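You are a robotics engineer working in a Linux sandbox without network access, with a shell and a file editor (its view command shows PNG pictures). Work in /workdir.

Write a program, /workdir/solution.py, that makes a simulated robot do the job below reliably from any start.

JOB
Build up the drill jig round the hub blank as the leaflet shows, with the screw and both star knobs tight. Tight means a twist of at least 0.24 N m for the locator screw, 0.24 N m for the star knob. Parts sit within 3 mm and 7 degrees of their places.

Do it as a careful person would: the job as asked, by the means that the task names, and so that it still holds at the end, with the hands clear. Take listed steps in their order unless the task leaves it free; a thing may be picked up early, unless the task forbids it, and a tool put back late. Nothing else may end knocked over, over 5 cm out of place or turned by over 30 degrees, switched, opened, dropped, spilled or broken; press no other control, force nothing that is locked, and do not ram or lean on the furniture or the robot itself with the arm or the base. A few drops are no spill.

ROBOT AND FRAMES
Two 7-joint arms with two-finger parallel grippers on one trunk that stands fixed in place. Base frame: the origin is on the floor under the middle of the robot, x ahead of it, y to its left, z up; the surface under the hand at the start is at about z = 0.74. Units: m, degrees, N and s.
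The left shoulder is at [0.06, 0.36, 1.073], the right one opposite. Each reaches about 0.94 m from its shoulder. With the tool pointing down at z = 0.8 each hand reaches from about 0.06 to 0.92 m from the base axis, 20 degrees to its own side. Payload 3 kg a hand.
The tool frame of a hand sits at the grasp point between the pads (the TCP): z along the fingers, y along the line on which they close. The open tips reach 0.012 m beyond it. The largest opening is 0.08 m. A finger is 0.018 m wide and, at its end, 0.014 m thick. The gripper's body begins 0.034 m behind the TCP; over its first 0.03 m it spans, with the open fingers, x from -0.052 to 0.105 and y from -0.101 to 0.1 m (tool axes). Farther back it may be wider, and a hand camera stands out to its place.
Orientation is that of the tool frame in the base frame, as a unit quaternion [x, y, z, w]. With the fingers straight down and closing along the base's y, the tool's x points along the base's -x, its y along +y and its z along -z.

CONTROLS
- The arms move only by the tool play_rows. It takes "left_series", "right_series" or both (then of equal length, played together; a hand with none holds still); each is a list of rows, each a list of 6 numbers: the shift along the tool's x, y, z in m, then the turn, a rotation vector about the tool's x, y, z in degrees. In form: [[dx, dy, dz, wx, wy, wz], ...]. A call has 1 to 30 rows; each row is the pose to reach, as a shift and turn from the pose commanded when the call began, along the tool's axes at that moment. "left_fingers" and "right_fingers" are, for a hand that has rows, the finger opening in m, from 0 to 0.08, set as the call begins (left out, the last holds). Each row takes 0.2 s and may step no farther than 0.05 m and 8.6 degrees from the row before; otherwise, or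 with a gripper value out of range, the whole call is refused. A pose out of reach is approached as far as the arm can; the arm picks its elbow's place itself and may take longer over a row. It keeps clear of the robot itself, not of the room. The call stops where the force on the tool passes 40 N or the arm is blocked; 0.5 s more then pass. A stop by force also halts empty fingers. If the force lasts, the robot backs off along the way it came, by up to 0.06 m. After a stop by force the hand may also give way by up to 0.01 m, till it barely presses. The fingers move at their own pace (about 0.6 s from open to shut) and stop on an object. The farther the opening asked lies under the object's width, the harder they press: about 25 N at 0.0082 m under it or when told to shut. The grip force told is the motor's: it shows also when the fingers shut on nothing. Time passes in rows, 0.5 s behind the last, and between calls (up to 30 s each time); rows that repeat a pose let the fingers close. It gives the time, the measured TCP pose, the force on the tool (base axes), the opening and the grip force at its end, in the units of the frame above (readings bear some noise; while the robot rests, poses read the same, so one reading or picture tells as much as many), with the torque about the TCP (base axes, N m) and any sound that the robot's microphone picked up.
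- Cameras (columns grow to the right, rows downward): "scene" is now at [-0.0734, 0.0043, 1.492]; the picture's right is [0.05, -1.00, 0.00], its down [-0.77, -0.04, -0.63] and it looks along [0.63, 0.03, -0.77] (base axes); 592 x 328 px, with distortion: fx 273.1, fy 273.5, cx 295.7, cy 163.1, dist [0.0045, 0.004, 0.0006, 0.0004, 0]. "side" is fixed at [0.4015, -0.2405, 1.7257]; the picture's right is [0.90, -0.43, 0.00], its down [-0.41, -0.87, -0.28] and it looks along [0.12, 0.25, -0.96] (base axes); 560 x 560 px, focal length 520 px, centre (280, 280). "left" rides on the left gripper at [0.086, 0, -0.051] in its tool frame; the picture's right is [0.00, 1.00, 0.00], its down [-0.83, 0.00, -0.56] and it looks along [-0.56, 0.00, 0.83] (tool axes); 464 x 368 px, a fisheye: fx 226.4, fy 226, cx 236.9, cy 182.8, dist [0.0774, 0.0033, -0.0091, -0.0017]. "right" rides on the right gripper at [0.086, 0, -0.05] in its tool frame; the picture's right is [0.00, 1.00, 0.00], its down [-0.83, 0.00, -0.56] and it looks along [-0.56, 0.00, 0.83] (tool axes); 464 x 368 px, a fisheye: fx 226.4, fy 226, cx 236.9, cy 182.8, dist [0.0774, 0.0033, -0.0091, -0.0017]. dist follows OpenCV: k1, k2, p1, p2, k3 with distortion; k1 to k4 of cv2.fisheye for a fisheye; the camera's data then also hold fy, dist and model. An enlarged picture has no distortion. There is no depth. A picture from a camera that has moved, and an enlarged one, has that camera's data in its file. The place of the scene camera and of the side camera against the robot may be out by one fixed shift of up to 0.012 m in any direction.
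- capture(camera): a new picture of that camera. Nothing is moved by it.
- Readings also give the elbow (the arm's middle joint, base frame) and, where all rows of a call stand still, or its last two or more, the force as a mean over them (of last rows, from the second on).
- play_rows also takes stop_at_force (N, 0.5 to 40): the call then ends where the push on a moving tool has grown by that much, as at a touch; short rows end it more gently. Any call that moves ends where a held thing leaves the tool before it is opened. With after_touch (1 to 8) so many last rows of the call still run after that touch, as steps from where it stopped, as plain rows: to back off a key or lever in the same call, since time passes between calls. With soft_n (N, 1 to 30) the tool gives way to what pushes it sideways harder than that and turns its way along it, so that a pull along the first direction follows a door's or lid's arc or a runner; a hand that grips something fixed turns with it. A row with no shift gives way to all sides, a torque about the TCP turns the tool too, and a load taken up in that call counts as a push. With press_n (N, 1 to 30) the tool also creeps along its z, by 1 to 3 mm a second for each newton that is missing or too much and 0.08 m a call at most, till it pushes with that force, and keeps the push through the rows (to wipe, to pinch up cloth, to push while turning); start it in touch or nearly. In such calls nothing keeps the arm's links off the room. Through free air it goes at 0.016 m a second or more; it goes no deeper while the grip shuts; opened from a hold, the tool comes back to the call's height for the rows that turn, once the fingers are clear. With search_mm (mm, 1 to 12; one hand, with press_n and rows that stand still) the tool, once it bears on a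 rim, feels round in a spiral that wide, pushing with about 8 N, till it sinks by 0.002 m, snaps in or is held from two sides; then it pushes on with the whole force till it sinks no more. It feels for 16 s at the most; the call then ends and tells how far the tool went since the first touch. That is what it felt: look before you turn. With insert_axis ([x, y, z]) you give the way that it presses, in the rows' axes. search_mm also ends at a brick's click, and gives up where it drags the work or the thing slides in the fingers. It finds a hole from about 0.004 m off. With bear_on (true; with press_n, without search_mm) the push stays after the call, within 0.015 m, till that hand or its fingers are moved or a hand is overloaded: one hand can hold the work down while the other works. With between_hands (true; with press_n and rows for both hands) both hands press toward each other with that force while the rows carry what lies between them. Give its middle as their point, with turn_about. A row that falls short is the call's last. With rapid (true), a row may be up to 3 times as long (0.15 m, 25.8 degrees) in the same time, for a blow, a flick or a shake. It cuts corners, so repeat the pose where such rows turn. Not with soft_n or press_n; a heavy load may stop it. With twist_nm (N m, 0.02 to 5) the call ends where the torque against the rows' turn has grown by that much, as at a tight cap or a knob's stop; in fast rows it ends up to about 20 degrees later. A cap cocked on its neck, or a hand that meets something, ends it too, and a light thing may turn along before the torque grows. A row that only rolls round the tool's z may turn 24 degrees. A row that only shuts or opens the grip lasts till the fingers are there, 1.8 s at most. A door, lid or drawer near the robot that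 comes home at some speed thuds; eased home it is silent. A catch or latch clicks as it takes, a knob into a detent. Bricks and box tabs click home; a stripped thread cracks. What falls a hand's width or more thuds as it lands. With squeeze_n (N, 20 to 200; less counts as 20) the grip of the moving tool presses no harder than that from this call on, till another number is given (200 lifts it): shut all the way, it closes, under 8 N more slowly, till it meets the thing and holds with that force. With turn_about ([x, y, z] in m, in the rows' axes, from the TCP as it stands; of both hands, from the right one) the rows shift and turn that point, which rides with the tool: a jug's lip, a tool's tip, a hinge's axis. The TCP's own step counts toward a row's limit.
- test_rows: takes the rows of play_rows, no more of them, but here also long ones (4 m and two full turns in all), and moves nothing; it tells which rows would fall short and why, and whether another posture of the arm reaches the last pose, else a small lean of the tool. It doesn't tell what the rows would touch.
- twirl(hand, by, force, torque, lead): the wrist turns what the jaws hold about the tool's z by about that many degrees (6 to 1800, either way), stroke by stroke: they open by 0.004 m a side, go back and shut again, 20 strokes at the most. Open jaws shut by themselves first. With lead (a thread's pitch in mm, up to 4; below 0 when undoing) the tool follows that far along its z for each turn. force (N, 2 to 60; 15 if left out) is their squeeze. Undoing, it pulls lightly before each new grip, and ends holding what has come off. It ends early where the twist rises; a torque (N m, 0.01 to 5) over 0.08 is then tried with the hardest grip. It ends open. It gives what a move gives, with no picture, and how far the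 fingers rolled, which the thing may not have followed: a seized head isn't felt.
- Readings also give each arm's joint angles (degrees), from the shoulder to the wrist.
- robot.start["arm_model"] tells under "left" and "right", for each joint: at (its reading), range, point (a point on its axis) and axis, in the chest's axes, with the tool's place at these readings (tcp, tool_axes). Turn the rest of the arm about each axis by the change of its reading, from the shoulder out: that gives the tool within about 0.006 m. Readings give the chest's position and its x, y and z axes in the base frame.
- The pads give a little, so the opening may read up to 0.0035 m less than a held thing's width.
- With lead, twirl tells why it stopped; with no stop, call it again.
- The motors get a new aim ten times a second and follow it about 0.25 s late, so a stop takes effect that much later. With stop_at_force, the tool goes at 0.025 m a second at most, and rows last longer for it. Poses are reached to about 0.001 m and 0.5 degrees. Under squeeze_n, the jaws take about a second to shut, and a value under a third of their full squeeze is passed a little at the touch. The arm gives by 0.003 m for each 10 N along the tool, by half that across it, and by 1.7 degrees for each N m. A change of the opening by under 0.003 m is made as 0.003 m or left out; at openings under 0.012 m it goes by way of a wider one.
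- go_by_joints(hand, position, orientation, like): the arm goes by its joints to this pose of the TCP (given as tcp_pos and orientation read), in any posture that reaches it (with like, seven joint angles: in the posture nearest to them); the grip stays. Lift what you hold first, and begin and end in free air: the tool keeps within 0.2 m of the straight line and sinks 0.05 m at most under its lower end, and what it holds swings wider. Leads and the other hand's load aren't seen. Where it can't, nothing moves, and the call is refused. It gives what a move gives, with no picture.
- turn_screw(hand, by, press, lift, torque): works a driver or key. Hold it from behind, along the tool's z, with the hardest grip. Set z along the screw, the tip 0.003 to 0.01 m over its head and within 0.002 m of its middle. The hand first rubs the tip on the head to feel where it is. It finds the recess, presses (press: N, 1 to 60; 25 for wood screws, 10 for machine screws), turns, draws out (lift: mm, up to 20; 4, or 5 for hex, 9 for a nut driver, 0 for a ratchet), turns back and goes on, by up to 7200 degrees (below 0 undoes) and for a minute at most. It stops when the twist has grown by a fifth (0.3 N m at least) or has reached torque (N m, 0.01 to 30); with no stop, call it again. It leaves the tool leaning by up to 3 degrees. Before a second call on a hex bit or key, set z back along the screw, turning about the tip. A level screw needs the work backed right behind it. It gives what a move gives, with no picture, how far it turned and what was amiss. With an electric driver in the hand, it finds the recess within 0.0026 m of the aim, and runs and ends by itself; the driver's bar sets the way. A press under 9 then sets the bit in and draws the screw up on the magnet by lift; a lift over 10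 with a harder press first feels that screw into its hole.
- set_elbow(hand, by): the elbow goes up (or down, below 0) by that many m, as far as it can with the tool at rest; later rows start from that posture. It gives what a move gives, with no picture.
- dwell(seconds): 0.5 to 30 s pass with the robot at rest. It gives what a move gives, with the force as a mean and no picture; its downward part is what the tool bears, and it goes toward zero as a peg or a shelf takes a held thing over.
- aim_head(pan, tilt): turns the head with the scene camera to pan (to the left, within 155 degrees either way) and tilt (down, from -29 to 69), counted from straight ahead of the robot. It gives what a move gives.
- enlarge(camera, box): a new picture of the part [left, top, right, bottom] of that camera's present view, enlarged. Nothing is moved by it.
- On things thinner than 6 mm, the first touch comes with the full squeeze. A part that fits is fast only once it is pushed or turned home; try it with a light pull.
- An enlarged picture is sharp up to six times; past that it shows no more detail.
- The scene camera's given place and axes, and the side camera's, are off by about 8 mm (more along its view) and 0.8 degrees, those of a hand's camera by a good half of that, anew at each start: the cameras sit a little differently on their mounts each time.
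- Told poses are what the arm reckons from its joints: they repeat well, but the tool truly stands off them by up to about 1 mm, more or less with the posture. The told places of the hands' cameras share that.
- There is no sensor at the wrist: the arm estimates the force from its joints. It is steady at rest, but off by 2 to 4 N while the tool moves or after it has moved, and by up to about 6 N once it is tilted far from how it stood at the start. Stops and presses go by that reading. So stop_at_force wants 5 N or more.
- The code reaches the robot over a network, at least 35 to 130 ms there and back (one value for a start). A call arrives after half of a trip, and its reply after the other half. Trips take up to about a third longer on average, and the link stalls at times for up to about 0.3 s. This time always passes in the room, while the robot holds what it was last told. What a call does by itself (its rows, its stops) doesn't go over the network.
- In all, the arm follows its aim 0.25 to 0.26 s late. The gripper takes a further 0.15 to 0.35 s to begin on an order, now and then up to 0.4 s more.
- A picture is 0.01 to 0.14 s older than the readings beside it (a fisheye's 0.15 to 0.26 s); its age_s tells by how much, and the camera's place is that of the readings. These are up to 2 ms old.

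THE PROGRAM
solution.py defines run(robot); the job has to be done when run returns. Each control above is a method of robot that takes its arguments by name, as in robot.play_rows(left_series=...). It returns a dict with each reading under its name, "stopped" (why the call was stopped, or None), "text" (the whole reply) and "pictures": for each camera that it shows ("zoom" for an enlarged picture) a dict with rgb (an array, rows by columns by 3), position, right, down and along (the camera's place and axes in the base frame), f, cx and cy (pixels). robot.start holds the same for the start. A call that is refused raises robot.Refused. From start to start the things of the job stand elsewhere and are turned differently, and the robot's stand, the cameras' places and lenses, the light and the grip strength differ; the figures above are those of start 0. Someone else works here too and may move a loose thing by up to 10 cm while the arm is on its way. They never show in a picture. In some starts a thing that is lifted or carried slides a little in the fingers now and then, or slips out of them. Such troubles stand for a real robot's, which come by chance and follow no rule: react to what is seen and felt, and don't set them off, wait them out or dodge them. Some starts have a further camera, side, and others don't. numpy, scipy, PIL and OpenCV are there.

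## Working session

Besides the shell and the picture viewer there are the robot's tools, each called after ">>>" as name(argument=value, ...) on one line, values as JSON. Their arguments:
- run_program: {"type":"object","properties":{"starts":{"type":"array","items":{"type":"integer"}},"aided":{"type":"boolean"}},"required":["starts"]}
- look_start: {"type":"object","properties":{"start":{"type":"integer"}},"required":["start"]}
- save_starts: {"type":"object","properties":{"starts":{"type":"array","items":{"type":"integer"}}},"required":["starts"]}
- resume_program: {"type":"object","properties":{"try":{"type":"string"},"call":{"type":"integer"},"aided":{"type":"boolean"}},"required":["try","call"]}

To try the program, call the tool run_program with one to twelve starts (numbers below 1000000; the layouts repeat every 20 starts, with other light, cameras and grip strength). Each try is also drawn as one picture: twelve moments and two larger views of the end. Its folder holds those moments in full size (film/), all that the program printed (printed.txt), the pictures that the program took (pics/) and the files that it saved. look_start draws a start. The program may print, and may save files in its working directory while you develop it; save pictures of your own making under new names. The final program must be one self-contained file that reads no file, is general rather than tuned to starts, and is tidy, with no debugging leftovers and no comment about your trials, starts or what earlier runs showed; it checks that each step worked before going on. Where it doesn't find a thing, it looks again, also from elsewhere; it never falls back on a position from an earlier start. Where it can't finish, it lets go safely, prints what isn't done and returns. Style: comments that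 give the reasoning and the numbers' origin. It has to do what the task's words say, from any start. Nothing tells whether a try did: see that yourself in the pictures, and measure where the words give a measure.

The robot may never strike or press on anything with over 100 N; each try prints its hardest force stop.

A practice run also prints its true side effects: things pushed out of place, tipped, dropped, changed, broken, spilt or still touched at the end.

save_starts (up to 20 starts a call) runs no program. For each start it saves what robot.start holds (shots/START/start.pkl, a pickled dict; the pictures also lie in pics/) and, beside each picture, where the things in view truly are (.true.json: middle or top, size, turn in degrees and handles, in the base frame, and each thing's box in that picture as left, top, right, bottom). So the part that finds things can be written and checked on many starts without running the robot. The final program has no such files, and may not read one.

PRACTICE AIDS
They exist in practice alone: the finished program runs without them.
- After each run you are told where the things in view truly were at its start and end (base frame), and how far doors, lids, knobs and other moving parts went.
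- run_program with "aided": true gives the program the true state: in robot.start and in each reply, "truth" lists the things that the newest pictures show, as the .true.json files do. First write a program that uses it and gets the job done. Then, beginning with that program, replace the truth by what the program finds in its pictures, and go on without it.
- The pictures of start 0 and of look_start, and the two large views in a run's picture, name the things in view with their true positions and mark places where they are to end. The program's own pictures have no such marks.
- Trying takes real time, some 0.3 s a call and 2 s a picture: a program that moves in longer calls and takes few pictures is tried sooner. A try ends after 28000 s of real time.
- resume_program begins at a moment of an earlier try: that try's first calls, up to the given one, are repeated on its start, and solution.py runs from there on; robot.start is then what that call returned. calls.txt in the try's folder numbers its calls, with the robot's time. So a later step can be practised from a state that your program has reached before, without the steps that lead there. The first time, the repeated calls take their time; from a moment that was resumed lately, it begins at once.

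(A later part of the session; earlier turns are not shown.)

```bash
cd /workdir && for f in src/0* src/1* src/2*; do echo "=== $f"; cat $f; done
```

```text
=== src/0*
=== src/10_head.py
"""Builds up the hub drill jig as its leaflet shows.

Lengths are in metres and angles in degrees unless a name says otherwise.
"""
import itertools
from functools import cached_property
from typing import NamedTuple

import cv2
import numpy as np
from scipy import ndimage
from scipy.optimize import least_squares
from scipy.spatial.transform import Rotation

MM = 0.001
TABLE = 0.74  # the bench top, as the task gives it
UP = np.array([0.0, 0.0, 1.0])
DOWN = np.diag([-1.0, 1.0, -1.0])  # the tool's axes: fingers down, closing along y


def turn(vector):
    """Matrix of a rotation vector given in degrees."""
    return Rotation.from_rotvec(vector, degrees=True).as_matrix()


def turn_vector(matrix):
    return Rotation.from_matrix(matrix).as_rotvec(degrees=True)


def spin(angle):
    return turn(UP * angle)


def length(vector):
    return np.linalg.norm(vector, axis=-1)


def unit(vector):
    return vector / np.maximum(length(vector), 1e-12)[..., None]


def swing(a, b):
    """The shortest rotation that takes direction a to direction b."""
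    axis = np.cross(a, b)
    return turn(unit(axis) * np.degrees(np.arctan2(length(axis), a @ b)))


def heading(vector):
    return np.degrees(np.arctan2(vector[1], vector[0]))


def wrap(angle, period=360.0):
    return (angle + period / 2) % period - period / 2


def grid(*axes):
    return np.stack(np.meshgrid(*axes, indexing="ij"), -1).reshape(-1, len(axes))


def steps(reach, step):
    """Evenly spaced values from -reach to reach."""
    count = int(round(reach / step))
    return np.arange(-count, count + 1) * step


class Pose:
    """Place and axes of a hand, a camera or a part."""

    def __init__(self, pos, axes=None):
        self.pos = np.array(pos, float)
        self.axes = np.eye(3) if axes is None else np.array(axes, float)

    def __matmul__(self, other):
        return Pose(self.out(other.pos), self.axes @ other.axes)

    def inverse(self):
        return Pose(-self.pos @ self.axes, self.axes.T)

    def out(self, points):
        return np.asarray(points) @ self.axes.T + self.pos

    def into(self, points):
        return (np.asarray(points) - self.pos) @ self.axes

    def moved(self, shift):
        return Pose(self.pos + shift, self.axes)

    def raised(self, height):
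        return self.moved(UP * height)

    def turned(self, vector, point):
        """Turned by a rotation vector about a point of its own."""
        pivot = self.out(point)
        return Pose(pivot + turn(vector) @ (self.pos - pivot), turn(vector) @ self.axes)

    def spun(self, angle, point=(0, 0, 0)):
        return self.turned(UP * angle, point)

    def at_height(self, z):
        return self.raised(z - self.pos[2])

    def matches(self, other, distance=MM, angle=0.5):
        return length(self.pos - other.pos) < distance and length(turn_vector(self.axes @ other.axes.T)) < angle

    def nudged(self, step):
        """Shifted by step[:3] and turned about its origin by step[3:] (radians)."""
        return Pose(self.pos + step[:3], turn(np.degrees(step[3:])) @ self.axes)

    @property
    def axis(self):
        return self.axes[:, 2]

    @property
    def yaw(self):
        return heading(self.axes[:, 0])

    @property
    def tilt(self):
        return np.degrees(np.arccos(np.clip(self.axis[2], -1, 1)))


=== src/20_shapes.py
# ---------------------------------------------------------------------------
# Shapes. A shape gives the edges that a camera at `eye` sees of it, as points
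# with tangents in its own frame: origin under its middle, z up when it stands.
# All sizes were measured in calibrated close-ups and are written in mm.
# ---------------------------------------------------------------------------

def loop(points):
    return points, unit(np.roll(points, -1, 0) - np.roll(points, 1, 0))


def ring(radius, height, centre=(0, 0), lobes=0.0):
    """A level circle, or with `lobes` the wavy rim of a six-pointed star."""
    count = int(np.clip(radius / MM * 5, 24, 72))
    angle = np.arange(count) * 2 * np.pi / count
    reach = radius + lobes * np.cos(6 * angle)
    return loop(np.c_[centre[0] + reach * np.cos(angle), centre[1] + reach * np.sin(angle),
                      np.full(count, height)])


def line(start, end, spacing=1.5 * MM):
    start, end = np.array(start, float), np.array(end, float)
    count = int(np.clip(length(end - start) / spacing, 3, 24))
    share = (np.arange(count)[:, None] + 0.5) / count
    return start + share * (end - start), np.tile(unit(end - start), (count, 1))


def flanks(eye, radius, low, high, centre=(0, 0)):
    """The two lines that bound an upright cylinder against its background."""
    towards = eye[:2] - centre
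    if length(towards) < 1.5 * radius:
        return []
    half = np.arccos(radius / length(towards))
    angles = np.radians(heading(towards)) + np.array([-half, half])
    feet = np.asarray(centre) + radius * np.c_[np.cos(angles), np.sin(angles)]
    return [line([*foot, low], [*foot, high]) for foot in feet]


def behind_cylinder(points, eye, radius, low, high, centre=(0, 0)):
    """Which points an upright cylinder hides; it is taken a little small to spare its own edges."""
    radius, low, high = radius - 0.3 * MM, low + 0.1 * MM, high - 0.1 * MM
    ray = eye - points + 1e-9
    cuts = (np.array([low, high]) - points[:, 2:]) / ray[:, 2:]
    enter, leave = np.maximum(cuts.min(1), 0), np.minimum(cuts.max(1), 1)
    start, run = points[:, :2] - centre, ray[:, :2]
    nearest = np.clip(-(start * run).sum(1) / (run * run).sum(1), enter, leave)
    return (enter < leave) & (length(start + nearest[:, None] * run) < radius)


def behind_box(points, eye, low, high):
    ray = eye - points + 1e-9
    first, second = (low - points) / ray, (high - points) / ray
    enter = np.maximum(np.minimum(first, second).max(1), 0)
    return enter < np.minimum(np.maximum(first, second).min(1), 1)


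def rectangle(half, height):
    corners = [np.r_[half * signs, height] for signs in ((1, 1), (1, -1), (-1, -1), (-1, 1))]
    return [line(a, b) for a, b in zip(corners, corners[1:] + corners[:1])]


def spaced(low, high):
    """Values from low to high that lie at most 3 mm apart."""
    return np.linspace(low, high, 1 + int(np.ceil((high - low) / (3 * MM) - 1e-6)))


def cylinder_skin(radius, low, high, centre=(0, 0)):
    """Points all over a cylinder's side and ends."""
    circles = [(radius, z) for z in spaced(low, high)] + [(r, z) for r in spaced(0, radius)[:-1] for z in (low, high)]
    return np.array([level(r, angle, z) + [*centre, 0] for r, z in circles
                     for angle in np.linspace(0, 360, 4 + 4 * int(r / (2 * MM)), endpoint=False)])


class Shape:
    cylinders = ()  # (radius, from, to[, centre]) of what hides things behind it
    grip = width = 0.0  # the TCP's height over its foot, and the fingers' opening, when it is held
    grip_yaws = seat_yaws = np.arange(0, 360, 10)  # the ways the hand may be turned against it, and it in its seat
    pitches = (0, 10, -10, 20, -20, 30, -30)  # the ways the hand may lean about its closing line
    lobes = 0.0
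    sway = 0.3  # the tilt between the pads that a picture of it can tell
    search_yaws = (0,)  # the turns at which it looks different
    most_tilt = 180  # beyond this it cannot be righted once it has fallen
    rolls = (0,)  # the turns about its axis that a search for it has to start from once it has fallen

    @property
    def opening(self):
        """The fingers' opening that leaves 5 mm on each side of it."""
        return self.width + 3 * self.lobes + 10 * MM

    @property
    def heart(self):
        """The middle of its painted patch in a picture."""
        return UP * 0.6 * self.height

    @property
    def pinch_spots(self):
        """The points at which the hand may aim when it has fallen."""
        return np.arange(-6 * MM, self.height + 6 * MM, 2 * MM)[:, None] * UP

    def pinch_yaws(self, up):
        """The directions across its axis in which pads can close on it; `up` is the vertical in its frame."""
        return heading(up) + np.arange(0, 360, 15)

    @cached_property
    def skin(self):
        """Points all over it."""
        return np.vstack([self.flats(), *(cylinder_skin(*cylinder) for cylinder in self.cylinders)])

    def flats(self):
        """Points on the faces that belong to none of its cylinders."""
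        return np.zeros((0, 3))

    def hides(self, points, eye):
        hidden = np.zeros(len(points), bool)
        for cylinder in self.cylinders:
            hidden |= behind_cylinder(points, eye, *cylinder)
        return hidden

    def edges(self, eye):
        points, tangents = (np.concatenate(column) for column in zip(*self.curves(eye)))
        seen = ~self.hides(points, eye)
        return points[seen], tangents[seen]


class Turned(Shape):
    """A stack of cylinders (radius, from, to) with circular edges (radius, height)."""

    def __init__(self, name, paint, grip, width, stack, rings, lobes=0.0, most_tilt=180):
        self.name, self.paint, self.most_tilt = name, paint, most_tilt
        self.grip, self.width, self.lobes = np.array([grip, width, lobes]) * MM
        if lobes:
            self.grip_yaws = np.arange(0, 360, 60)  # two lobes on each pad
            self.search_yaws, self.rolls = steps(30, 5), (0, 30)
        self.stack = np.array(stack) * MM
        self.height = self.stack[-1, 2]
        widest = self.stack[:, 0].max()
        self.radius = widest + self.lobes
        self.rings = [ring(r, h, lobes=self.lobes * (r > 0.8 * widest)) for r, h in np.array(rings) * MM]
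        self.cylinders = [(r - self.lobes * (r == widest) / 2, low, high) for r, low, high in self.stack]
        self.smooth = [row for row in self.stack if not (lobes and row[0] == widest)]

    def curves(self, eye):
        return self.rings + [flank for row in self.smooth for flank in flanks(eye, *row)]


def level(radius, angle, height=0.0):
    return np.array([radius * np.cos(np.radians(angle)), radius * np.sin(np.radians(angle)), height])


class Base(Shape):
    """The jig's base; its x points from the recess to the single rear hole, the studs lie on y."""
    name, paint = "jig base", "steel"
    half = np.array([55, 90]) * MM
    height, stud_top, stud_radius = np.array([20, 86.4, 5]) * MM
    holes = [level(36 * MM, angle, 20 * MM) for angle in (0, 120, 240)]
    studs = [level(72 * MM, angle) for angle in (90, -90)]
    cylinders = [(5 * MM, 20 * MM, 86 * MM, stud[:2]) for stud in studs]

    def curves(self, eye):
        curves = rectangle(self.half, self.height) + [ring(12.6 * MM, self.height)]
        curves += [ring(4.3 * MM, self.height, hole[:2]) for hole in self.holes]
        for stud in self.studs:
            curves += flanks(eye, self.stud_radius, self.height, self.stud_top - 14 * MM, stud[:2])
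            curves += [ring(4.1 * MM, self.stud_top, stud[:2])]
        return curves

    def flats(self):
        return grid(*(spaced(-half, half) for half in self.half), [self.height])


class Plate(Shape):
    """The bush plate: a rhombus with round corners, long along y, with a handle in its middle."""
    name, paint = "bush plate", "red"
    thickness, height, radius, grip, width = np.array([12, 37, 87, 30, 20]) * MM
    grip_yaws = seat_yaws = np.array([0, 180])  # so that the hand's camera sees both stud holes
    search_yaws, rolls = steps(90, 4), np.arange(0, 180, 8)
    heart, most_tilt = UP * thickness, 75
    large_holes = [level(35 * MM, angle, 12 * MM) for angle in (135, -45)]
    small_holes = [level(35 * MM, angle, 12 * MM) for angle in (45, -135)]
    cylinders = [(9 * MM, 12 * MM, 26 * MM), (10 * MM, 26 * MM, 36 * MM)]

    def __init__(self):
        # The rim is the hull of three circles: its reach in a direction is the largest of theirs.
        angle = np.radians(np.arange(0, 360, 2))
        self.normals = np.c_[np.cos(angle), np.sin(angle)]
        circles = np.array([(0, 72, 15), (0, -72, 15), (0, 0, 52)]) * MM
        reaches = self.normals @ circles[:, :2].T + circles[:, 2]
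        self.reach, touched = reaches.max(1), circles[reaches.argmax(1)]
        hull = touched[:, :2] + touched[:, 2:] * self.normals
        hull = np.vstack([hull, hull[:1]])
        run = np.r_[0, np.cumsum(length(np.diff(hull, axis=0)))]
        even = np.linspace(0, run[-1], 120, endpoint=False)
        self.rim = np.c_[np.interp(even, run, hull[:, 0]), np.interp(even, run, hull[:, 1])]

    def curves(self, eye):
        curves = [loop(np.c_[self.rim, np.full(len(self.rim), self.thickness)])]
        for holes, radius in ((self.large_holes, 8.7), (self.small_holes, 6.7), (Base.studs, 5.8)):
            curves += [ring(radius * MM, self.thickness, hole[:2]) for hole in holes]
        return curves + flanks(eye, *self.cylinders[1])

    def flats(self):
        top = grid(spaced(-self.radius, self.radius), spaced(-self.radius, self.radius))
        top = np.vstack([top[(top @ self.normals.T < self.reach).all(1)], self.rim])
        return np.vstack([np.c_[top, np.full(len(top), self.thickness)], np.c_[self.rim, np.zeros(len(self.rim))]])

    def hides(self, points, eye):
        hidden = super().hides(points, eye)
        for height in (0, self.thickness - 0.1 * MM):
            share = (height - points[:, 2]) / (eye[2] - points[:, 2])
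            crossing = points[:, :2] + share[:, None] * (eye - points)[:, :2]
            hidden |= (share > 0) & (crossing @ self.normals.T < self.reach).all(1)
        return hidden


class Tip(Shape):
    """The six-sided end of the key's shaft, where it is when the key stands in its block."""
    name = "key's tip"
    low, high = np.array([6, 15]) * MM

    def curves(self, eye):
        ends = [line(*(level(3.46 * MM, a, self.low) for a in (angle, angle + 60)), 0.6 * MM)
                for angle in range(0, 360, 60) if level(1, angle + 30) @ eye > 0]
        return ends + flanks(eye, 3.1 * MM, self.low, self.high)


class Key(Shape):
    """The hex key, standing on its tip: a shaft under a T-handle with round edges that lies along x."""
    name, paint = "hex key", "yellow"
    height, radius, grip, width, rounding = np.array([112.5, 37, 100.5, 16, 3.5]) * MM
    half = np.array([36, 8, 10]) * MM  # of the handle
    grip_yaws, pitches, sway = np.array([0, 180]), (0,), 1.5
    search_yaws, rolls = steps(90, 6), np.arange(0, 180, 20)
    heart = UP * (height - half[2])
    cylinders = np.array([(3, 6, 78.5), (5.5, 78.5, 92.5)]) * MM  # the shaft and its collar
    pinch_spots = np.r_[np.arange(20, 70, 4)[:, None] * MM * UP, heart + steps(24 * MM, 8 * MM)[:, None] * [1, 0, 0]]

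    def pinch_yaws(self, up):
        return 0, 90, 180, 270

    def curves(self, eye):
        curves = TIP.curves(eye) + flanks(eye, 3.1 * MM, TIP.high, 78.5 * MM)
        core = self.half - self.rounding
        for along, first, second in (np.roll(np.eye(3), k, 0) for k in range(3)):
            for a, b in itertools.product((first, -first), (second, -second)):
                edge = self.heart + (a + b) * core
                out = unit(np.cross(along, eye - edge))
                out *= np.sign(out @ a)
                if out @ b > 0:  # only then does this round edge bound the handle against its background
                    edge = edge + out * self.rounding
                    curves.append(line(edge - along * core, edge + along * core))
        return curves

    def hides(self, points, eye):
        inner = self.half - 0.5 * self.rounding
        return behind_box(points, eye, self.heart - inner, self.heart + inner)

    def flats(self):
        points = grid(*(spaced(-half, half) for half in self.half))
        return self.heart + points[np.isclose(abs(points), self.half).any(1)]


class Block(Shape):
    """The square block in whose middle the key stands."""
    name = "key's block"
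    half, height = np.array([30, 30]) * MM, 38.5 * MM
    search_yaws = steps(45, 3)

    def curves(self, eye):
        return rectangle(self.half, self.height)


# The open tips reach 12 mm past the TCP; each grip height leaves them 1 to 4 mm over the
# surface below the gripped stretch once the part is in place.
BASE, PLATE, TIP, KEY, BLOCK = Base(), Plate(), Tip(), Key(), Block()
LOCATOR = Turned("centre locator", "steel", 24, 24, [(12, 0, 24.3), (10.1, 24.3, 27)],
                 [(12, 1), (12, 24.3), (10.1, 27), (4.4, 27), (4.4, 0)])
SCREW = Turned("locator screw", "black", 49.5, 13, [(4, 0, 35), (9, 35, 35.6), (6.5, 35.6, 42.6)],
               [(4, 0.7), (9, 35.3), (6.4, 42.6), (3.8, 42.6)])
BUTTON = Turned("rest button", "blue", 23, 18, [(3.9, 0, 9), (9, 9, 17), (8, 17, 18.6)],
                [(3.7, 0.4), (9, 9), (8, 18.6)])
HUB = Turned("hub blank", "steel", 25, 40, [(46, 0, 9.8), (20, 9.8, 28)],
             [(46, 0.5), (46, 9.8), (20.2, 9.8), (20.1, 28), (12.4, 28), (12.4, 0)], most_tilt=75)
SLEEVE = Turned("spacer sleeve", "steel", 39, 22, [(11, 0, 41), (10.2, 41, 42)],
                [(11, 1), (11, 41), (10.2, 42), (5.4, 42), (5.4, 0)], most_tilt=90)
KNOB = Turned("star knob", "black", 23, 31, [(10, 0, 9.7), (16.2, 9.7, 22.6)],
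              [(10.1, 0.3), (16.25, 9.7), (16.25, 21.4), (15.1, 22.6), (6.5, 22.6), (5.3, 0)], lobes=1.6)
LARGE_BUSH = Turned("large drill bush", "black", 25.5, 22, [(7.9, 0, 12), (10.9, 12, 22)],
                    [(7.4, 0.7), (10.9, 12), (10.9, 22), (4.5, 22), (4.5, 0)])
SMALL_BUSH = Turned("small drill bush", "brass", 25.5, 18, [(5.9, 0, 12), (8.9, 12, 22)],
                    [(5.6, 0.9), (8.9, 12), (8.9, 22), (2.5, 22), (2.5, 0)])

cat: 'src/0*': No such file or directory
```

```bash
cd /workdir && cat src/30_vision.py
```

```text
# ---------------------------------------------------------------------------
# Pictures, and fitting shapes to their edges
# ---------------------------------------------------------------------------

def sample(image, pixels):
    """Bilinear values of an image at pixels of any array shape; zero outside it."""
    flat = pixels.reshape(-1, 2).astype(np.float32)
    padded = np.resize(flat, (-(-len(flat) // 512), 512, 2))  # remap wants a modest width
    values = cv2.remap(image, padded, None, cv2.INTER_LINEAR)
    return values.reshape(padded.shape[0] * 512, -1)[:len(flat)].reshape(*pixels.shape[:-1], -1)


class Lens:
    """The geometry of one picture: a pinhole, or a fisheye by OpenCV's model."""

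    def __init__(self, picture, pose):
        self.pose = pose
        self.focal = np.array([picture["f"], picture.get("fy", picture["f"])])
        self.centre = np.array([picture["cx"], picture["cy"]])
        self.size = np.array(picture["rgb"].shape[1::-1])
        self.bend = picture["dist"] if picture.get("model") == "fisheye" else None

    def project(self, points):
        local = self.pose.into(points)
        if self.bend is None:
            return local[..., :2] / np.maximum(local[..., 2:], 1e-3) * self.focal + self.centre
        angle = np.arctan2(length(local[..., :2]), local[..., 2])
        bent = angle * np.polyval([*self.bend[::-1], 1], angle ** 2)
        return unit(local[..., :2]) * bent[..., None] * self.focal + self.centre

    def inside(self, pixels, margin=2):
        return ((pixels > margin) & (pixels < self.size - 1 - margin)).all(-1)

    def on_level(self, pixels, height):
        """Where the rays of an enlarged picture's pixels meet a level plane."""
        rays = np.c_[(np.reshape(pixels, (-1, 2)) - self.centre) / self.focal, np.ones(np.size(pixels) // 2)]
        rays = rays @ self.pose.axes.T
        return self.pose.pos + rays * (height - self.pose.pos[2]) / np.minimum(rays[:, 2:], -0.3)

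    def pixel_size(self, point):
        return length(point - self.pose.pos) / self.focal[0]


class Area:
    """A rectangle of the bench, cut into square cells."""

    def __init__(self, low, high, cell):
        self.low, self.cell = np.array(low[:2]), cell
        self.shape = tuple(np.ceil((np.array(high[:2]) - self.low) / cell).astype(int))

    def place(self, cells, height):
        cells = np.asarray(cells)
        return np.concatenate([self.low + cells * self.cell, np.broadcast_to(height, cells.shape[:-1])[..., None]], -1)

    def points(self, height):
        return self.place(np.moveaxis(np.indices(self.shape), 0, -1), height)

    def cells(self, points):
        cells = np.round((points[..., :2] - self.low) / self.cell).astype(int)
        return tuple(np.clip(cells, 0, np.subtract(self.shape, 1)).T)


def told_camera(picture):
    axes = np.column_stack([picture["right"], picture["down"], picture["along"]])
    return Pose(picture["position"], Rotation.from_matrix(axes).as_matrix())


class View(Lens):
    """A hand camera's picture, with the camera's calibrated pose and the hand's pose and opening."""

    def __init__(self, picture, side, mount, tool, opening):
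        self.side, self.told = side, told_camera(picture)
        super().__init__(picture, self.told @ mount)
        self.rgb, self.tool, self.opening = picture["rgb"], tool, opening
        self.blockers = []  # (shape, pose) of things known to stand in the picture
        # In the logarithm, edges on black parts count like those on bright ones.
        self.shade = np.log(self.rgb.astype(np.float32) + 20)
        self.fields = {}

    @cached_property
    def colours(self):
        """Warmth, greenness and lightness of each pixel against the bench top's, as logarithms.

        The colour cast changes from picture to picture. The bench top serves as
        the reference because it is the bluest large surface in sight.
        """
        logs = np.log(cv2.GaussianBlur(self.rgb.astype(np.float32), (0, 0), 1.2) + 8)
        colours = logs @ np.array([[1, -0.5, 1 / 3], [0, 1, 1 / 3], [-1, -0.5, 1 / 3]], np.float32)
        some = colours[::4, ::4].reshape(-1, 3)
        bench = some[abs(some[:, 0] - np.percentile(some[:, 0], 12)) < 0.08]
        colours -= np.median(bench, 0)
        colours[self.rgb.min(2) > 245, :2] = 0.2, 0  # a burnt-out highlight has lost its hue: it counts as steel
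        return colours

    @cached_property
    def fine_slopes(self):
        return self.slopes(1.0)

    def slopes(self, blur):
        smooth = cv2.GaussianBlur(self.shade, (0, 0), blur)
        return [cv2.Sobel(smooth, -1, *order, scale=blur / 8) for order in ((1, 0), (0, 1))]

    def from_above(self, image, area, height):
        """The image as it lies on a level plane, in the cells of an Area."""
        points = area.points(height)
        return sample(image, self.project(points)), self.shows(points.reshape(-1, 3)).reshape(area.shape)

    def edge_field(self, blur):
        """Per pixel the edge's doubled direction as a vector, whose length saturates at 1.

        Doubling makes dark-to-bright and bright-to-dark the same, as shiny
        parts need, and lets clutter average out to zero.
        """
        blur = float(np.clip(2 ** (round(2 * np.log2(blur)) / 2), 0.7, 8))
        if blur not in self.fields:
            across, down = self.slopes(max(0.7, blur * 0.6))
            field = np.stack([(across ** 2 - down ** 2).mean(2), 2 * (across * down).mean(2)], 2)
            field /= length(field)[..., None] + 0.03 ** 2  # half value: a step of 8 % in brightness
            self.fields[blur] = cv2.GaussianBlur(field, (0, 0), blur * 0.5)
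        return self.fields[blur]

    def shows(self, points, own=None):
        """Which points lie in the picture, hidden neither by the fingers nor by another shape."""
        seen = self.inside(self.project(points))
        for shape, pose in self.blockers:
            if shape is not own:
                seen &= ~shape.hides(pose.into(points), pose.into(self.pose.pos))
        local, eye = self.tool.into(points), self.tool.into(self.pose.pos)
        for low, high in hand_boxes(self.opening)[:7]:
            seen &= ~behind_box(local, eye, low - 0.5 * MM, high + 0.5 * MM)
        return seen

    def outline(self, shape, pose):
        """The shape's visible edge points (base frame), their pixels and their normals there."""
        points, tangents = shape.edges(pose.into(self.pose.pos))
        points, tangents = pose.out(points), tangents @ pose.axes.T
        seen = self.shows(points, shape)
        points, tangents = points[seen], tangents[seen]
        pixels = self.project(points)
        along = unit(self.project(points + 0.1 * MM * tangents) - pixels)
        return points, pixels, along[:, ::-1] * [1, -1]


def agreement(views, shape, pose, shifts, slack):
    """How well the shape's edges match the views (0 to 1) at each shift, within `slack`."""
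    total, count = np.zeros(len(shifts)), 0
    for view in views:
        points, _, normals = view.outline(shape, pose)
        if len(points):
            stride = 1 + min(len(shifts) // 200, len(points) // 50)  # a wide search makes do with fewer points
            field = view.edge_field(slack / view.pixel_size(pose.pos))
            found = sample(field, view.project(points[::stride] + shifts[:, None]))
            wanted = np.c_[normals[:, 0] ** 2 - normals[:, 1] ** 2, 2 * normals.prod(1)][::stride]
            total += np.einsum("spk,pk->s", found, wanted) * len(points) / len(wanted)
            count += len(points)
    return total / max(count, 30)


def match(views, shape, pose, slack=0.3 * MM):
    return agreement(views, shape, pose, np.zeros((1, 3)), slack)[0]


def search(views, shape, poses, shifts, slack):
    """The best of the poses, each tried at all shifts."""
    scores = np.array([agreement(views, shape, pose, shifts, slack) for pose in poses])
    which, where = np.unravel_index(scores.argmax(), scores.shape)
    return poses[which].moved(shifts[where])


def edge_gaps(view, shape, pose, reach):
    """Looks across each edge of the shape for the picture's edge.

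    Gives the points, the direction in which each one's move shows in the
    picture, how far it has to move that way, and a weight.
    """
    points, pixels, normals = view.outline(shape, pose)
    if not len(points):
        return points, points, np.zeros(0), np.zeros(0)
    span = max(reach / view.pixel_size(pose.pos), 1.5)
    offsets = steps(1.5 * span, 0.5)
    spots = pixels[:, None] + offsets[:, None] * normals[:, None]
    across, down = (sample(slope, spots) for slope in view.fine_slopes)
    strength = length(across * normals[:, None, :1] + down * normals[:, None, 1:])
    peak = np.zeros_like(strength, bool)
    peak[:, 1:-1] = (strength[:, 1:-1] >= strength[:, :-2]) & (strength[:, 1:-1] > strength[:, 2:])
    merit = peak * strength / (strength + 0.1) * np.exp(-0.5 * (offsets / span) ** 2)
    rows, best = np.arange(len(points)), np.clip(merit.argmax(1), 1, len(offsets) - 2)
    before, at, after = (strength[rows, best + k] for k in (-1, 0, 1))
    gap = offsets[best] + 0.25 * np.clip((before - after) / (before - 2 * at + after - 1e-9), -1, 1)
    # Pixels along the normal for a metre along each of the base's axes.
    rate = np.stack([((view.project(points + 0.1 * MM * axis) - pixels) * normals).sum(1)
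                     for axis in np.eye(3)], 1) / (0.1 * MM)
    weight = peak[rows, best] * at ** 2 / (at ** 2 + 0.04 ** 2)
    return points, unit(rate), gap / length(rate), weight


def robust_step(design, gaps, weights, prior, drift, scale):
    """Least squares that discounts gaps over `scale`; `prior` holds the unknowns' deviations.

    Neighbouring edge points err together, so each counts as good to 0.5 mm only.
    """
    step = np.zeros(design.shape[1])
    for _ in range(6):
        trust = weights / (1 + ((gaps - design @ step) / scale) ** 2) / (0.5 * MM) ** 2
        step = np.linalg.solve((design.T * trust) @ design + np.diag(prior ** -2.0),
                               (design.T * trust) @ gaps - drift / prior ** 2)
    return step


def deviations(shift, rise, tilt, yaw):
    return np.r_[shift, shift, rise, np.radians([tilt, tilt, yaw])]


def refine(views, shape, pose, prior, reach=1.2 * MM):
    """Shifts the shape, and turns it about its grip point, until its edges lie on the pictures' edges."""
    drift, pivot = np.zeros(6), Pose(UP * shape.grip)
    for span in np.geomspace(reach, 0.35 * MM, 5):
        found = [edge_gaps(view, shape, pose, span) for view in views]
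        points, ways, gaps, weights = (np.concatenate(column) for column in zip(*found))
        design = np.c_[ways, np.cross(points - pose.out(pivot.pos), ways)]
        step = robust_step(design, gaps, weights, prior, drift, span / 2)
        pose, drift = (pose @ pivot).nudged(step) @ pivot.inverse(), drift + step
    return pose


def locate(views, shape, pose, reach, prior, yaws=(0,), plane=np.eye(3)):
    """Finds a shape whose place is known to within `reach` in a plane; gives its pose and its match."""
    step = np.clip(reach / 6, 0.5 * MM, 4 * MM)
    poses = [pose.spun(yaw, shape.heart) for yaw in yaws]
    pose = search(views, shape, poses, grid(steps(reach, step), steps(reach, step), [0]) @ plane.T, step)
    pose = refine(views, shape, pose, prior, max(step, 1.2 * MM))
    return pose, match(views, shape, pose)


def attitudes(shape):
    """The ways in which a fallen shape may be turned, with its axis in directions 15 degrees apart."""
    for tilt in range(0, shape.most_tilt + 1, 15):
        count = max(round(24 * np.sin(np.radians(tilt))), 1)
        for angle, roll in itertools.product(np.arange(count) * 360 / count, shape.rolls):
            yield turn(level(tilt, angle)) @ spin(roll)


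def tumble(views, shape, places, slack):
    """The ten likeliest poses of a shape that may be turned anyhow, with its heart near one of the places."""
    middle, around = places.mean(0), grid(*[(-1, 0, 1)] * 3)
    poses = [Pose(middle - axes @ shape.heart, axes) for axes in attitudes(shape)]
    scores = np.array([agreement(views, shape, pose, places - middle, slack) for pose in poses])
    for which in np.argsort(-scores.max(1))[:10]:
        pose = poses[which].moved(places[scores[which].argmax()] - middle)
        for scale in (1, 0.7, 0.5, 0.35):
            turned = [pose.turned(8 * scale * way, shape.heart) for way in around[length(around) <= 1]]
            pose = search(views, shape, turned, around * slack * scale, slack * scale)
        yield refine(views, shape, pose, deviations(3 * MM, 3 * MM, 6, 6))


def fit_mount(views, fits, jig):
    """The camera's offset on its mount, and the jig's pose, from the jig as fitted in each view alone."""
    marks = np.array([*BASE.holes, *(stud + UP * BASE.height for stud in BASE.studs)])
    seen = [view.project(fit.out(marks)) for view, fit in zip(views, fits)]
    prior = np.r_[[5 * MM] * 3, np.radians([0.5] * 3), deviations(0.02, 0.02, 0.4, 10)]

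    def unpack(values):
        return Pose(np.zeros(3)).nudged(values[:6]), jig.nudged(values[6:])

    def errors(values):
        mount, pose = unpack(values)
        gaps = []
        for view, pixels in zip(views, seen):
            view.pose = view.told @ mount
            gaps.append((view.project(pose.out(marks)) - pixels) * view.pixel_size(pose.pos))
        return np.r_[np.ravel(gaps) / (0.3 * MM), values / prior]

    best = least_squares(errors, np.zeros(12), x_scale=prior, loss="soft_l1").x
    return *unpack(best), np.sqrt(np.mean(errors(best)[:-12] ** 2)) * 0.3 * MM


def hand_boxes(opening):
    """The hand as boxes (low corner, high corner) in the tool frame: fingers first, then the rest."""
    half = opening / 2 / MM
    boxes = []
    for width, inner, outer, back, front in ((9, 0.5, 14, -7, 12), (10, 5, 20, -16, -7),
                                             (10.5, 6, 27, -34, -16)):
        boxes += [((-width, half + inner, back), (width, half + outer, front)),
                  ((-width, -half - outer, back), (width, -half - inner, front))]
    boxes += [((-23, -101, -100), (23, 101, -34)),  # body
              ((-52, -17, -100), (-23, 17, -48)),  # the small box on its back
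              ((23, -17, -100), (106, 17, -48)),  # camera and its arm
              ((-48, -105, -300), (48, 105, -100))]  # wrist, with its handle and cable
    return np.array(boxes) * MM


def lowest(tool, opening):
    """The height of the hand's lowest corner."""
    return tool.pos[2] + (hand_boxes(opening) * tool.axes[2]).min(1).sum(1).min()
```

```bash
cd /workdir && cat src/40_arm.py src/50_bench.py
```

```text
# ---------------------------------------------------------------------------
# One arm with its gripper and camera
# ---------------------------------------------------------------------------

class Trouble(Exception):
    """A step did not work as planned."""


def hand_axes(yaw, lean=np.zeros(3)):
    """The tool's axes: pointing down, turned by `yaw`, then leant by a level rotation vector."""
    return turn(lean) @ spin(yaw) @ DOWN


class Arm:
    def __init__(self, robot, side):
        self.robot, self.side = robot, side
        self.sign = 1 if side == "left" else -1
        self.model = robot.start["arm_model"][side]
        self.shoulder = np.add(robot.start["chest position"], self.model["point"][0])
        self.parking = Pose([0.35, self.sign * 0.5, 1.05], DOWN)  # clear of the work and of the other arm
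        self.read(robot.start)
        self.aim = self.pose  # rows count from the pose last commanded
        self.held = None  # a Thing, with its pose in the tool frame
        self.ajar = 0.08  # the opening with which the fingers came to that thing
        self.trusted = True  # false once the thing, held like this, has failed to go in
        self.lens_picture = robot.start["pictures"][side]
        self.told_mount = self.pose.inverse() @ told_camera(self.lens_picture)
        self.mount = Pose(np.zeros(3))  # the true camera in the frame of the told one

    def read(self, reply):
        self.pose = Pose(reply[self.side + "_tcp_pos"],
                         Rotation.from_quat(reply[self.side + "_orientation"]).as_matrix())
        self.opening = reply[self.side + "_width"]
        self.elbow = np.array(reply[self.side + "_elbow"])
        return reply

    def middle_yaw(self, pos):
        """The yaw at which the last joint (-209 to 119 degrees) is in the middle of its range."""
        return heading(pos - self.shoulder) - self.sign * 45

    def spare_reach(self, tool):
        """How much farther the elbow could stretch at this pose.

        The wrist's centre lies 0.21 behind the TCP and 0.088 beside the tool's
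        axis, and gets at most 0.719 away from the shoulder.
        """
        shoulder = tool.into(self.shoulder) + [0, 0, 0.21]
        return 0.719 - np.hypot(length(shoulder[:2]) - 0.088, shoulder[2])

    def cramped(self, places):
        """How much too near the shoulder a place is: within 0.3 the elbow is fully bent and has to swing out."""
        return np.maximum(0.3 - length((places - self.shoulder)[..., :2]), 0)

    def within_reach(self, tool):
        """The pose, drawn towards the shoulder or away from it as far as it has to be."""
        lacking = max(20 * MM - self.spare_reach(tool), 0) - self.cramped(tool.pos)
        return tool.moved(lacking * unit((self.shoulder - tool.pos) * [1, 1, 0]))

    def lift_elbow(self):
        """Left to itself the elbow drifts sideways, until the arm meets the robot's head."""
        outwards = unit((self.pose.out([0, 0, -0.21]) - self.shoulder) * [1, 1, 0])
        if abs(np.cross(outwards, self.elbow - self.shoulder)[2]) > 0.1 and not self.cramped(self.pose.pos):
            self.read(self.robot.set_elbow(hand=self.side, by=0.3))

    @property
    def parked(self):
        return self.aim.matches(self.parking, 20 * MM, 10)

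    def coordinates(self, pose):
        """Place, lean and yaw. Going straight in these never winds the wrist through its stop."""
        lean = swing(-UP, pose.axis)
        middle = self.middle_yaw(pose.pos)
        yaw = heading((lean.T @ pose.axes @ DOWN)[:, 0])
        return np.r_[pose.pos, turn_vector(lean), middle + wrap(yaw - middle)]

    def rows(self, poses):
        return [[*self.aim.into(pose.pos).tolist(), *turn_vector(self.aim.axes.T @ pose.axes).tolist()]
                for pose in poses]

    def play(self, poses, fingers=None, **options):
        options[self.side + "_series"] = self.rows(poses)
        if fingers is not None:
            options[self.side + "_fingers"] = float(np.clip(fingers, 0, 0.08))
        reply = self.read(self.robot.play_rows(**options))
        # The robot does not tell its commanded pose, and stops and feeling moves change it. So the
        # reckoned one is drawn towards the measured one: gently while the gap is no more than the
        # joints' sticking (under 1 mm and half a degree), else all the way.
        shift = self.pose.pos - poses[-1].pos
        twist = turn_vector(self.pose.axes @ poses[-1].axes.T)
        self.aim = poses[-1].nudged(np.r_[shift * (1 if length(shift) > MM else 0.35),
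                                          np.radians(twist) * (1 if length(twist) > 0.6 else 0.35)])
        return reply

    def work(self, control, **options):
        """Runs one of the robot's own routines, which leaves the hand where it ends."""
        reply = self.read(control(hand=self.side, **options))
        self.aim = self.pose
        return reply

    def path(self, start, goal, stride):
        """Rows from start to goal that speed up and slow down over two rows each."""
        first, change = self.coordinates(start), self.coordinates(goal) - self.coordinates(start)
        upright = max(length(first[3:6]), length(first[3:6] + change[3:6])) < 1
        if upright and length(change[:3]) < MM:
            turning = abs(change[6]) / 20  # a pure roll may take 24 degrees a row, any other turn 8.6
        else:
            turning = (length(change[3:6]) + abs(change[6])) / 8.2
        need = max(length(change[:3]) / stride, turning)
        paces = np.ones(max(1, int(np.ceil(need))))
        if length(change[:3]) > 20 * MM and stride > 10 * MM:
            paces = np.r_[0.4, paces[1:], 0.45, 0.15]
        places = first + np.cumsum(paces / paces.sum())[:, None] * change
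        return [Pose(place[:3], hand_axes(place[6], place[3:6])) for place in places]

    def go(self, *goals, stride=0.048, rest=0, fingers=None, **options):
        """Moves through the goals, each a pose or a list of rows; gives why it was stopped, or None."""
        poses = []
        for goal in goals:
            start = poses[-1] if poses else self.aim
            if isinstance(goal, list):
                poses += goal
            elif goal is goals[-1] and not poses or not start.matches(goal):
                poses += self.path(start, goal, stride)
        poses += poses[-1:] * rest
        while poses:
            # A call takes 30 rows, and a rotation vector is unique below half a turn only.
            near = [length(turn_vector(self.aim.axes.T @ pose.axes)) < 150 for pose in poses[:30]]
            count = (near + [False]).index(False)
            stopped = self.play(poses[:count], fingers, **options)["stopped"]
            if stopped or not self.pose.matches(poses[count - 1], 8 * MM, 4):
                return stopped or "the pose is out of reach"
            poses, fingers = poses[count:], None
        return None

    def move(self, *goals, **options):
        """A move through free air."""
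        stopped = self.go(*goals, **options)
        if stopped:
            raise Trouble(f"the {self.side} arm was stopped: {stopped}")

    def gap_to(self, goal):
        return length(self.pose.pos - goal.pos)

    def settle(self, goal):
        """A short move, repeated until the joints' sticking has left less than 0.4 mm sideways."""
        for _ in range(3):
            self.move(goal, stride=2 * MM, rest=1)
            if length((self.pose.pos - goal.pos)[:2]) < 0.4 * MM:
                return

    def search(self):
        """Has the robot feel round for the hole that the held thing has just missed."""
        self.play([self.aim] * 2, press_n=10, search_mm=3)
        self.aim = self.pose

    def set_fingers(self, opening):
        self.play([self.aim], fingers=opening)

    def seize(self, part, grip):
        """Shuts the fingers on a part that stands between them."""
        hold = self.pose.inverse() @ part.pose
        hold.pos[1] = grip.tool.inverse().pos[1]  # the pads centre it
        self.set_fingers(0)
        self.held, self.ajar, self.trusted = Thing(part.shape, hold), grip.opening, True
        if not -3.5 * MM < self.opening - grip.width < 2 * MM:  # the pads give by up to 3.5 mm
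            self.let_go()
            raise Trouble(f"the fingers did not close on the {part.shape.name}")

    def holds(self):
        return self.opening > 2 * MM

    def check_hold(self):
        if not self.holds():
            raise Trouble(f"the {self.held.shape.name} has slipped out of the fingers")

    def let_go(self):
        self.set_fingers(self.ajar)
        self.held = None

    def tool_for(self, pose):
        """The tool's pose that brings the held thing to this one."""
        return pose @ self.held.pose.inverse()

    def see_held(self):
        """Measures the held thing again, as it may have slid down or turned between the pads."""
        self.check_hold()
        shape, hold = self.held
        views = [self.look(self.pose.out(self.held.middle), max(2 * shape.radius, shape.height) + 40 * MM)]
        fits = []
        # One view cannot tell a shift along its ray, so a freer fit has to match clearly better.
        for slide, sway, handicap in ((0, 0, 0), (7 * MM, 0, 0.05), (7 * MM, 24, 0.2)):
            poses = [self.pose @ Pose(np.zeros(3), turn([0, pitch, 0])) @ hold for pitch in steps(sway, 3)]
            pose = search(views, shape, poses, -(steps(slide, 0.5 * MM) + 0.8 * slide)[:, None] * UP, 0.6 * MM)
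            pose = refine(views, shape, pose, deviations(0.5 * MM, 0.5 * MM + slide / 7, shape.sway + sway / 12, 2))
            fits.append((match(views, shape, pose) - handicap, pose))
        pose = self.pose.inverse() @ max(fits, key=lambda fit: fit[0])[1]
        if shape is KEY:  # it keeps the lean that it had in its block, which only its tip shows well
            poses = [self.pose @ Pose(np.zeros(3), turn([0, pitch, 0])) @ pose for pitch in steps(6, 0.25)]
            pose = search(views, TIP, poses, steps(1.5 * MM, 0.25 * MM)[:, None] * self.pose.axes[:, 1], 0.4 * MM)
            if match(views, TIP, pose, 0.4 * MM) > 0.62:  # else it stands before something black
                self.held.pose = self.pose.inverse() @ pose
        elif pose.axis @ hold.axis > np.cos(np.radians(1.5)):  # too small a tilt to be told on a short part
            self.held.pose = Pose(pose.pos, swing(pose.axis, hold.axis) @ pose.axes)
        else:
            self.held.pose = pose

    def look(self, point, span):
        """An enlarged picture, `span` wide at the point."""
        lens = Lens(self.lens_picture, self.pose @ self.told_mount @ self.mount)
        half = np.clip(span / 2 / lens.pixel_size(point), 36, 180)  # 36: it is sharp up to six times
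        centre = np.clip(lens.project(np.array(point)), half, lens.size - half)
        return self.enlarge(np.r_[centre - half, centre + half].round().astype(int).tolist())

    def enlarge(self, box):
        picture = self.robot.enlarge(camera=self.side, box=box)["pictures"]["zoom"]
        return View(picture, self.side, self.mount, self.pose, self.opening)


# ---------------------------------------------------------------------------
# What is where on the bench
# ---------------------------------------------------------------------------

TRAY = 15 * MM  # the height of the wooden tray beside the jig
# Ranges of warmth, greenness and lightness against the bench top (see View.colours).
PAINTS = {
    "bench": ((-0.1, -0.06, -1.2), (0.06, 0.06, 0.6)),
    "steel": ((0.09, -0.06, -0.25), (0.36, 0.07, 9)),
    "black": ((0.04, -0.1, -9), (0.36, 0.04, -0.2)),
    "blue": ((-9, -0.1, -9), (-0.18, 0.1, 9)),
    "brass": ((0.5, 0.15, -9), (9, 9, 9)),
    "red": ((0.5, -9, -9), (9, -0.18, 9)),
    "yellow": ((0.8, 0.3, -9), (9, 9, 9)),
    "green": ((-9, 0.12, -9), (0.5, 9, 9)),
    "wood": ((0.45, -0.1, -9), (1.4, 0.22, 9)),
}


def painted(colours, paint):
    low, high = PAINTS[paint]
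    return ((colours > low) & (colours < high)).all(-1)


def blobs(views, paint, height, smallest, largest):
    """Places, at this height, of the patches of a paint whose width lies between the bounds."""
    places = []
    for view in views:
        mask = cv2.morphologyEx(painted(view.colours, paint).astype(np.uint8), cv2.MORPH_OPEN, np.ones((3, 3)))
        _, _, stats, centres = cv2.connectedComponentsWithStats(mask)
        for stat, place in zip(stats[1:], view.on_level(centres[1:], height)):
            width = np.sqrt(stat[cv2.CC_STAT_AREA] * 4 / np.pi) * view.pixel_size(place)
            if smallest < width < largest and all(length(place - other) > smallest / 2 for other in places):
                places.append(place)
    return places


def paint_share(views, paint, points, own=None):
    """How many of the points that the views show have this paint."""
    hits = [painted(sample(view.colours, view.project(points)), paint)[view.shows(points, own)] for view in views]
    return np.concatenate(hits).sum() / max(sum(map(len, hits)), 10)


class Thing:
    """A shape at the place where it was last seen or put."""

    def __init__(self, shape, pose):
        self.shape, self.pose = shape, pose

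    def __iter__(self):
        return iter((self.shape, self.pose))

    @property
    def middle(self):
        return self.pose.out(UP * self.shape.height / 2)

    @property
    def upright(self):
        return self.pose.tilt < 1

    def skin(self):
        return self.pose.out(self.shape.skin)

    def gap_to(self, point):
        """How far the point is from it, seen from above."""
        return length((self.skin() - point)[:, :2]).min()


def in_stretch(places, base):
    """Whether places belong to this job's stretch of the bench, not to a neighbour's."""
    offsets = (places - base)[..., :2]
    return ((offsets > (-0.35, -0.48)) & (offsets < (0.27, 0.4))).all(-1)


def nearest_views(views, points):
    """Up to four views of the points, all by one arm: the two arms disagree by up to 3 mm."""
    views = sorted((view for view in views if view.shows(points).all()), key=lambda view: view.pixel_size(points[0]))
    return max(([view for view in views[:5] if view.side == side][:4] for side in ("left", "right")), key=len)


def likeness(views, part):
    """How well a part matches the views, in its edges and its paint."""
    colour = min(paint_share(views, part.shape.paint, part.skin(), part.shape) / 0.6, 1)
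    return match(views, *part, 0.7 * MM) * colour


def best_fit(views, shape, poses):
    """The pose that matches the views best, as (likeness, Thing)."""
    return max(((likeness(views, Thing(shape, pose)), Thing(shape, pose)) for pose in poses), key=lambda fit: fit[0])


def still_there(views, part):
    seeing = nearest_views(views, part.middle[None])
    if not seeing:
        return False
    pose = locate(seeing, *part, 4 * MM, deviations(2 * MM, 2 * MM, 0.01, 2))[0]
    return likeness(seeing, Thing(part.shape, pose)) > 0.35


def sightings(views, shape, wanted):
    """Where the shape seems to stand upright, as (likeness, Thing)."""
    for floor, ground in ((TABLE, "bench"), (TABLE + 5 * MM, "wood")):  # in the tray's holes, or on card
        for place in blobs(views, shape.paint, floor + shape.heart[2], 0.8 * shape.radius, 4.5 * shape.radius):
            pose = Pose(place - shape.heart)
            seeing = nearest_views(views, pose.out([UP * shape.height / 2, UP * shape.height]))
            # The leaflet's drawings look like parts, but they have no such floor round them.
            around = pose.out(ring(shape.radius + 8 * MM, 0)[0])
            if seeing and wanted(pose.pos) and paint_share(seeing, ground, around) > 0.15:
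                pose = locate(seeing, shape, pose, 12 * MM, deviations(5 * MM, 2 * MM, 0.01, 10), shape.search_yaws)[0]
                yield likeness(seeing, Thing(shape, pose)), Thing(shape, pose)


def identify(views, missing, known, inside):
    """Finds those of the missing shapes that stand upright: the best sightings that no other thing explains."""
    def vacant(place):
        return inside(place) and all(thing.gap_to(place) > 6 * MM for thing in [*known, *found])

    found, missing = [], list(missing)
    for large in (True, False):  # large things go first, since their bores and knobs look like small parts
        options = [option for shape in dict.fromkeys(missing) if (shape.radius > 30 * MM) == large
                   for option in sightings(views, shape, vacant)]
        for score, thing in sorted(options, key=lambda option: -option[0]):
            if score > 0.5 and thing.shape in missing and vacant(thing.pose.pos):
                found.append(thing)
                missing.remove(thing.shape)
    return found


def likely_places(views, shape, bench, known):
    """Where a fallen thing's heart may be: close over the known things, where many views show its paint."""
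    places = np.stack([bench.area.points(TABLE + height) for height in np.arange(4, 120, 4) * MM])
    votes = looks = 0
    for view in views:
        pixels = view.project(places)
        votes = votes + sample(painted(view.colours, shape.paint).astype(np.float32), pixels)[..., 0]
        looks = looks + view.inside(pixels)
    cells, relief = shape.radius / bench.area.cell, bench.relief(known)
    share = ndimage.gaussian_filter(votes / np.maximum(looks, 2), (0, cells / 2.5, cells / 2.5))
    ceiling = ndimage.maximum_filter(relief * bench.own, int(2 * cells)) + max(shape.heart[2] + 6 * MM, shape.radius)
    share *= bench.own & (relief - 6 * MM < places[..., 2]) & (places[..., 2] < ceiling)
    # By itself a thing makes a peak in the share; on something of its own paint it makes none.
    return places[(share > 0.6) | (share > 0.3) & (share > 0.85 * ndimage.maximum_filter(share, int(cells) + 2))]


def guesses(views, shape, places, hint):
    """Poses of a thing that may lie anyhow: good matches from the hint outwards, then the best of the rest."""
    doubtful = []
    while len(places):
        nearest = places[length((places - hint)[:, :2]).argmin()]
        near = length((places - nearest)[:, :2]) < 30 * MM + shape.radius
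        clump, places = places[near][::max(int(shape.radius / (12 * MM)), 1)], places[~near]
        seeing = nearest_views(views, clump.mean(0, keepdims=True))
        if len(seeing) > 1:
            score, part = best_fit(seeing, shape, tumble(seeing, shape, clump, max(shape.radius / 16, 2 * MM)))
            if score > 0.5:
                yield part
            elif score > 0.2:
                doubtful.append((score, part))
    yield from (part for _, part in sorted(doubtful, key=lambda fit: -fit[0]))


def close_fit(views, guess, floor):
    """How a guessed thing really lies, from close views of it, as (likeness, Thing)."""
    shape, around = guess.shape, grid(*[steps(6 * MM, 3 * MM)] * 3)
    as_guessed = search(views, shape, [guess.pose], around / 2, 1.5 * MM)
    poses = [refine(views, shape, as_guessed, deviations(3 * MM, 3 * MM, 3, 6)),
             *tumble(views, shape, guess.pose.out(shape.heart) + around, 1.5 * MM)]
    score, part = best_fit(views, shape, poses)
    if part.pose.tilt < 4:  # nothing on the bench is thin enough to tilt it by so little
        part.pose = refine(views, shape, Pose(part.pose.pos, spin(part.pose.yaw)), deviations(2 * MM, 2 * MM, 0.01, 2))
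    part.pose = part.pose.raised(max(floor - part.skin()[:, 2].min(), 0))
    return score, part


class Bench:
    """A map of the bare bench top, and of the room that the things left unnamed may take up."""

    def __init__(self, views, middle, things):
        def share(test):
            return sum(test(colours) & seen for colours, seen in maps) / np.maximum(sum(seen for _, seen in maps), 1)

        self.area = area = Area(middle - [0.45, 0.55, 0], middle + [0.3, 0.5, 0], 4 * MM)
        maps = [view.from_above(view.colours, area, TABLE) for view in views]
        # Taller things hide the bench beside them in most views, so a third of the votes is enough.
        bare = share(lambda colours: painted(colours, "bench")) > 0.3
        beside = np.broadcast_to(bare.mean(0) < 0.1, area.shape)  # beyond the bench's side edge
        floor = ~np.maximum.accumulate(bare.mean(1, keepdims=True) > 0.4)  # before its front edge
        wood = ndimage.binary_opening(share(lambda colours: painted(colours, "wood")) > 0.5, np.ones((3, 3))) & ~beside
        if beside.any():  # the next bench is known by the colour that it has just beyond the seam
            strip = beside & (ndimage.distance_transform_edt(beside) * area.cell < 60 * MM)
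            tint = np.median(np.vstack([colours[seen & strip] for colours, seen in maps]), 0)
            bare |= beside & (share(lambda colours: (abs(colours - tint) < (0.15, 0.06, 0.5)).all(-1)) > 0.3)
        named = self.footprints(thing for thing in things if thing.shape is not KEY) & ~wood
        taken = ndimage.binary_opening(~(bare | floor | named), np.ones((4, 4)))
        # The tallest block is 40 mm high. What reaches farther than 60 mm from the bare bench
        # belongs to a neighbour's job, or is a leaflet that leans back by 21 degrees or more.
        remote = ndimage.distance_transform_edt(taken) * area.cell > 60 * MM
        heights = np.where(beside | remote & ~wood, 0.15, np.where(wood, TRAY, 41 * MM)) * taken
        labels = ndimage.label(ndimage.binary_opening(taken & ~wood & ~beside, np.ones((3, 3))))[0]
        leaflets = np.isin(labels, labels[remote]) & (labels > 0)
        ramps = np.cumsum(leaflets, 0) * area.cell / np.tan(np.radians(21))
        heights[leaflets] = np.minimum(ramps[leaflets], 0.27)
        self.own = in_stretch(area.points(TABLE), middle) & ~floor & ~leaflets & ~(taken & beside)
        self.bare = ~taken & ~floor & ~beside
        self.heights, self.tops = heights, area.points(TABLE + heights)[heights > 0]

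    def bears(self, place):
        return self.own[self.area.cells(place)]

    def relief(self, things):
        """The level of what is uppermost in each cell."""
        levels = TABLE + self.heights
        for skin in (thing.skin() for thing in things):
            np.maximum.at(levels, self.area.cells(skin), skin[:, 2])
        return levels

    def footprints(self, things):
        covered = np.zeros(self.area.shape, bool)
        for thing in things:
            covered[self.area.cells(thing.skin())] = True
        return ndimage.binary_dilation(covered, np.ones((5, 5)))

    def free_spots(self, things, wanted):
        """Among the wanted places, those with the most bare bench round them."""
        room = ndimage.distance_transform_edt(self.bare & ~self.footprints(things))[::5, ::5]
        places = self.area.points(TABLE)[::5, ::5]
        room = np.minimum(room * wanted(places) * self.area.cell, 0.1)
        places = places[room >= 0.8 * room.max()]
        return places[::-(-len(places) // 10)]  # ten at most

    def rule_out(self, place):
        self.bare &= length((self.area.points(TABLE) - place)[..., :2]) > 30 * MM
```

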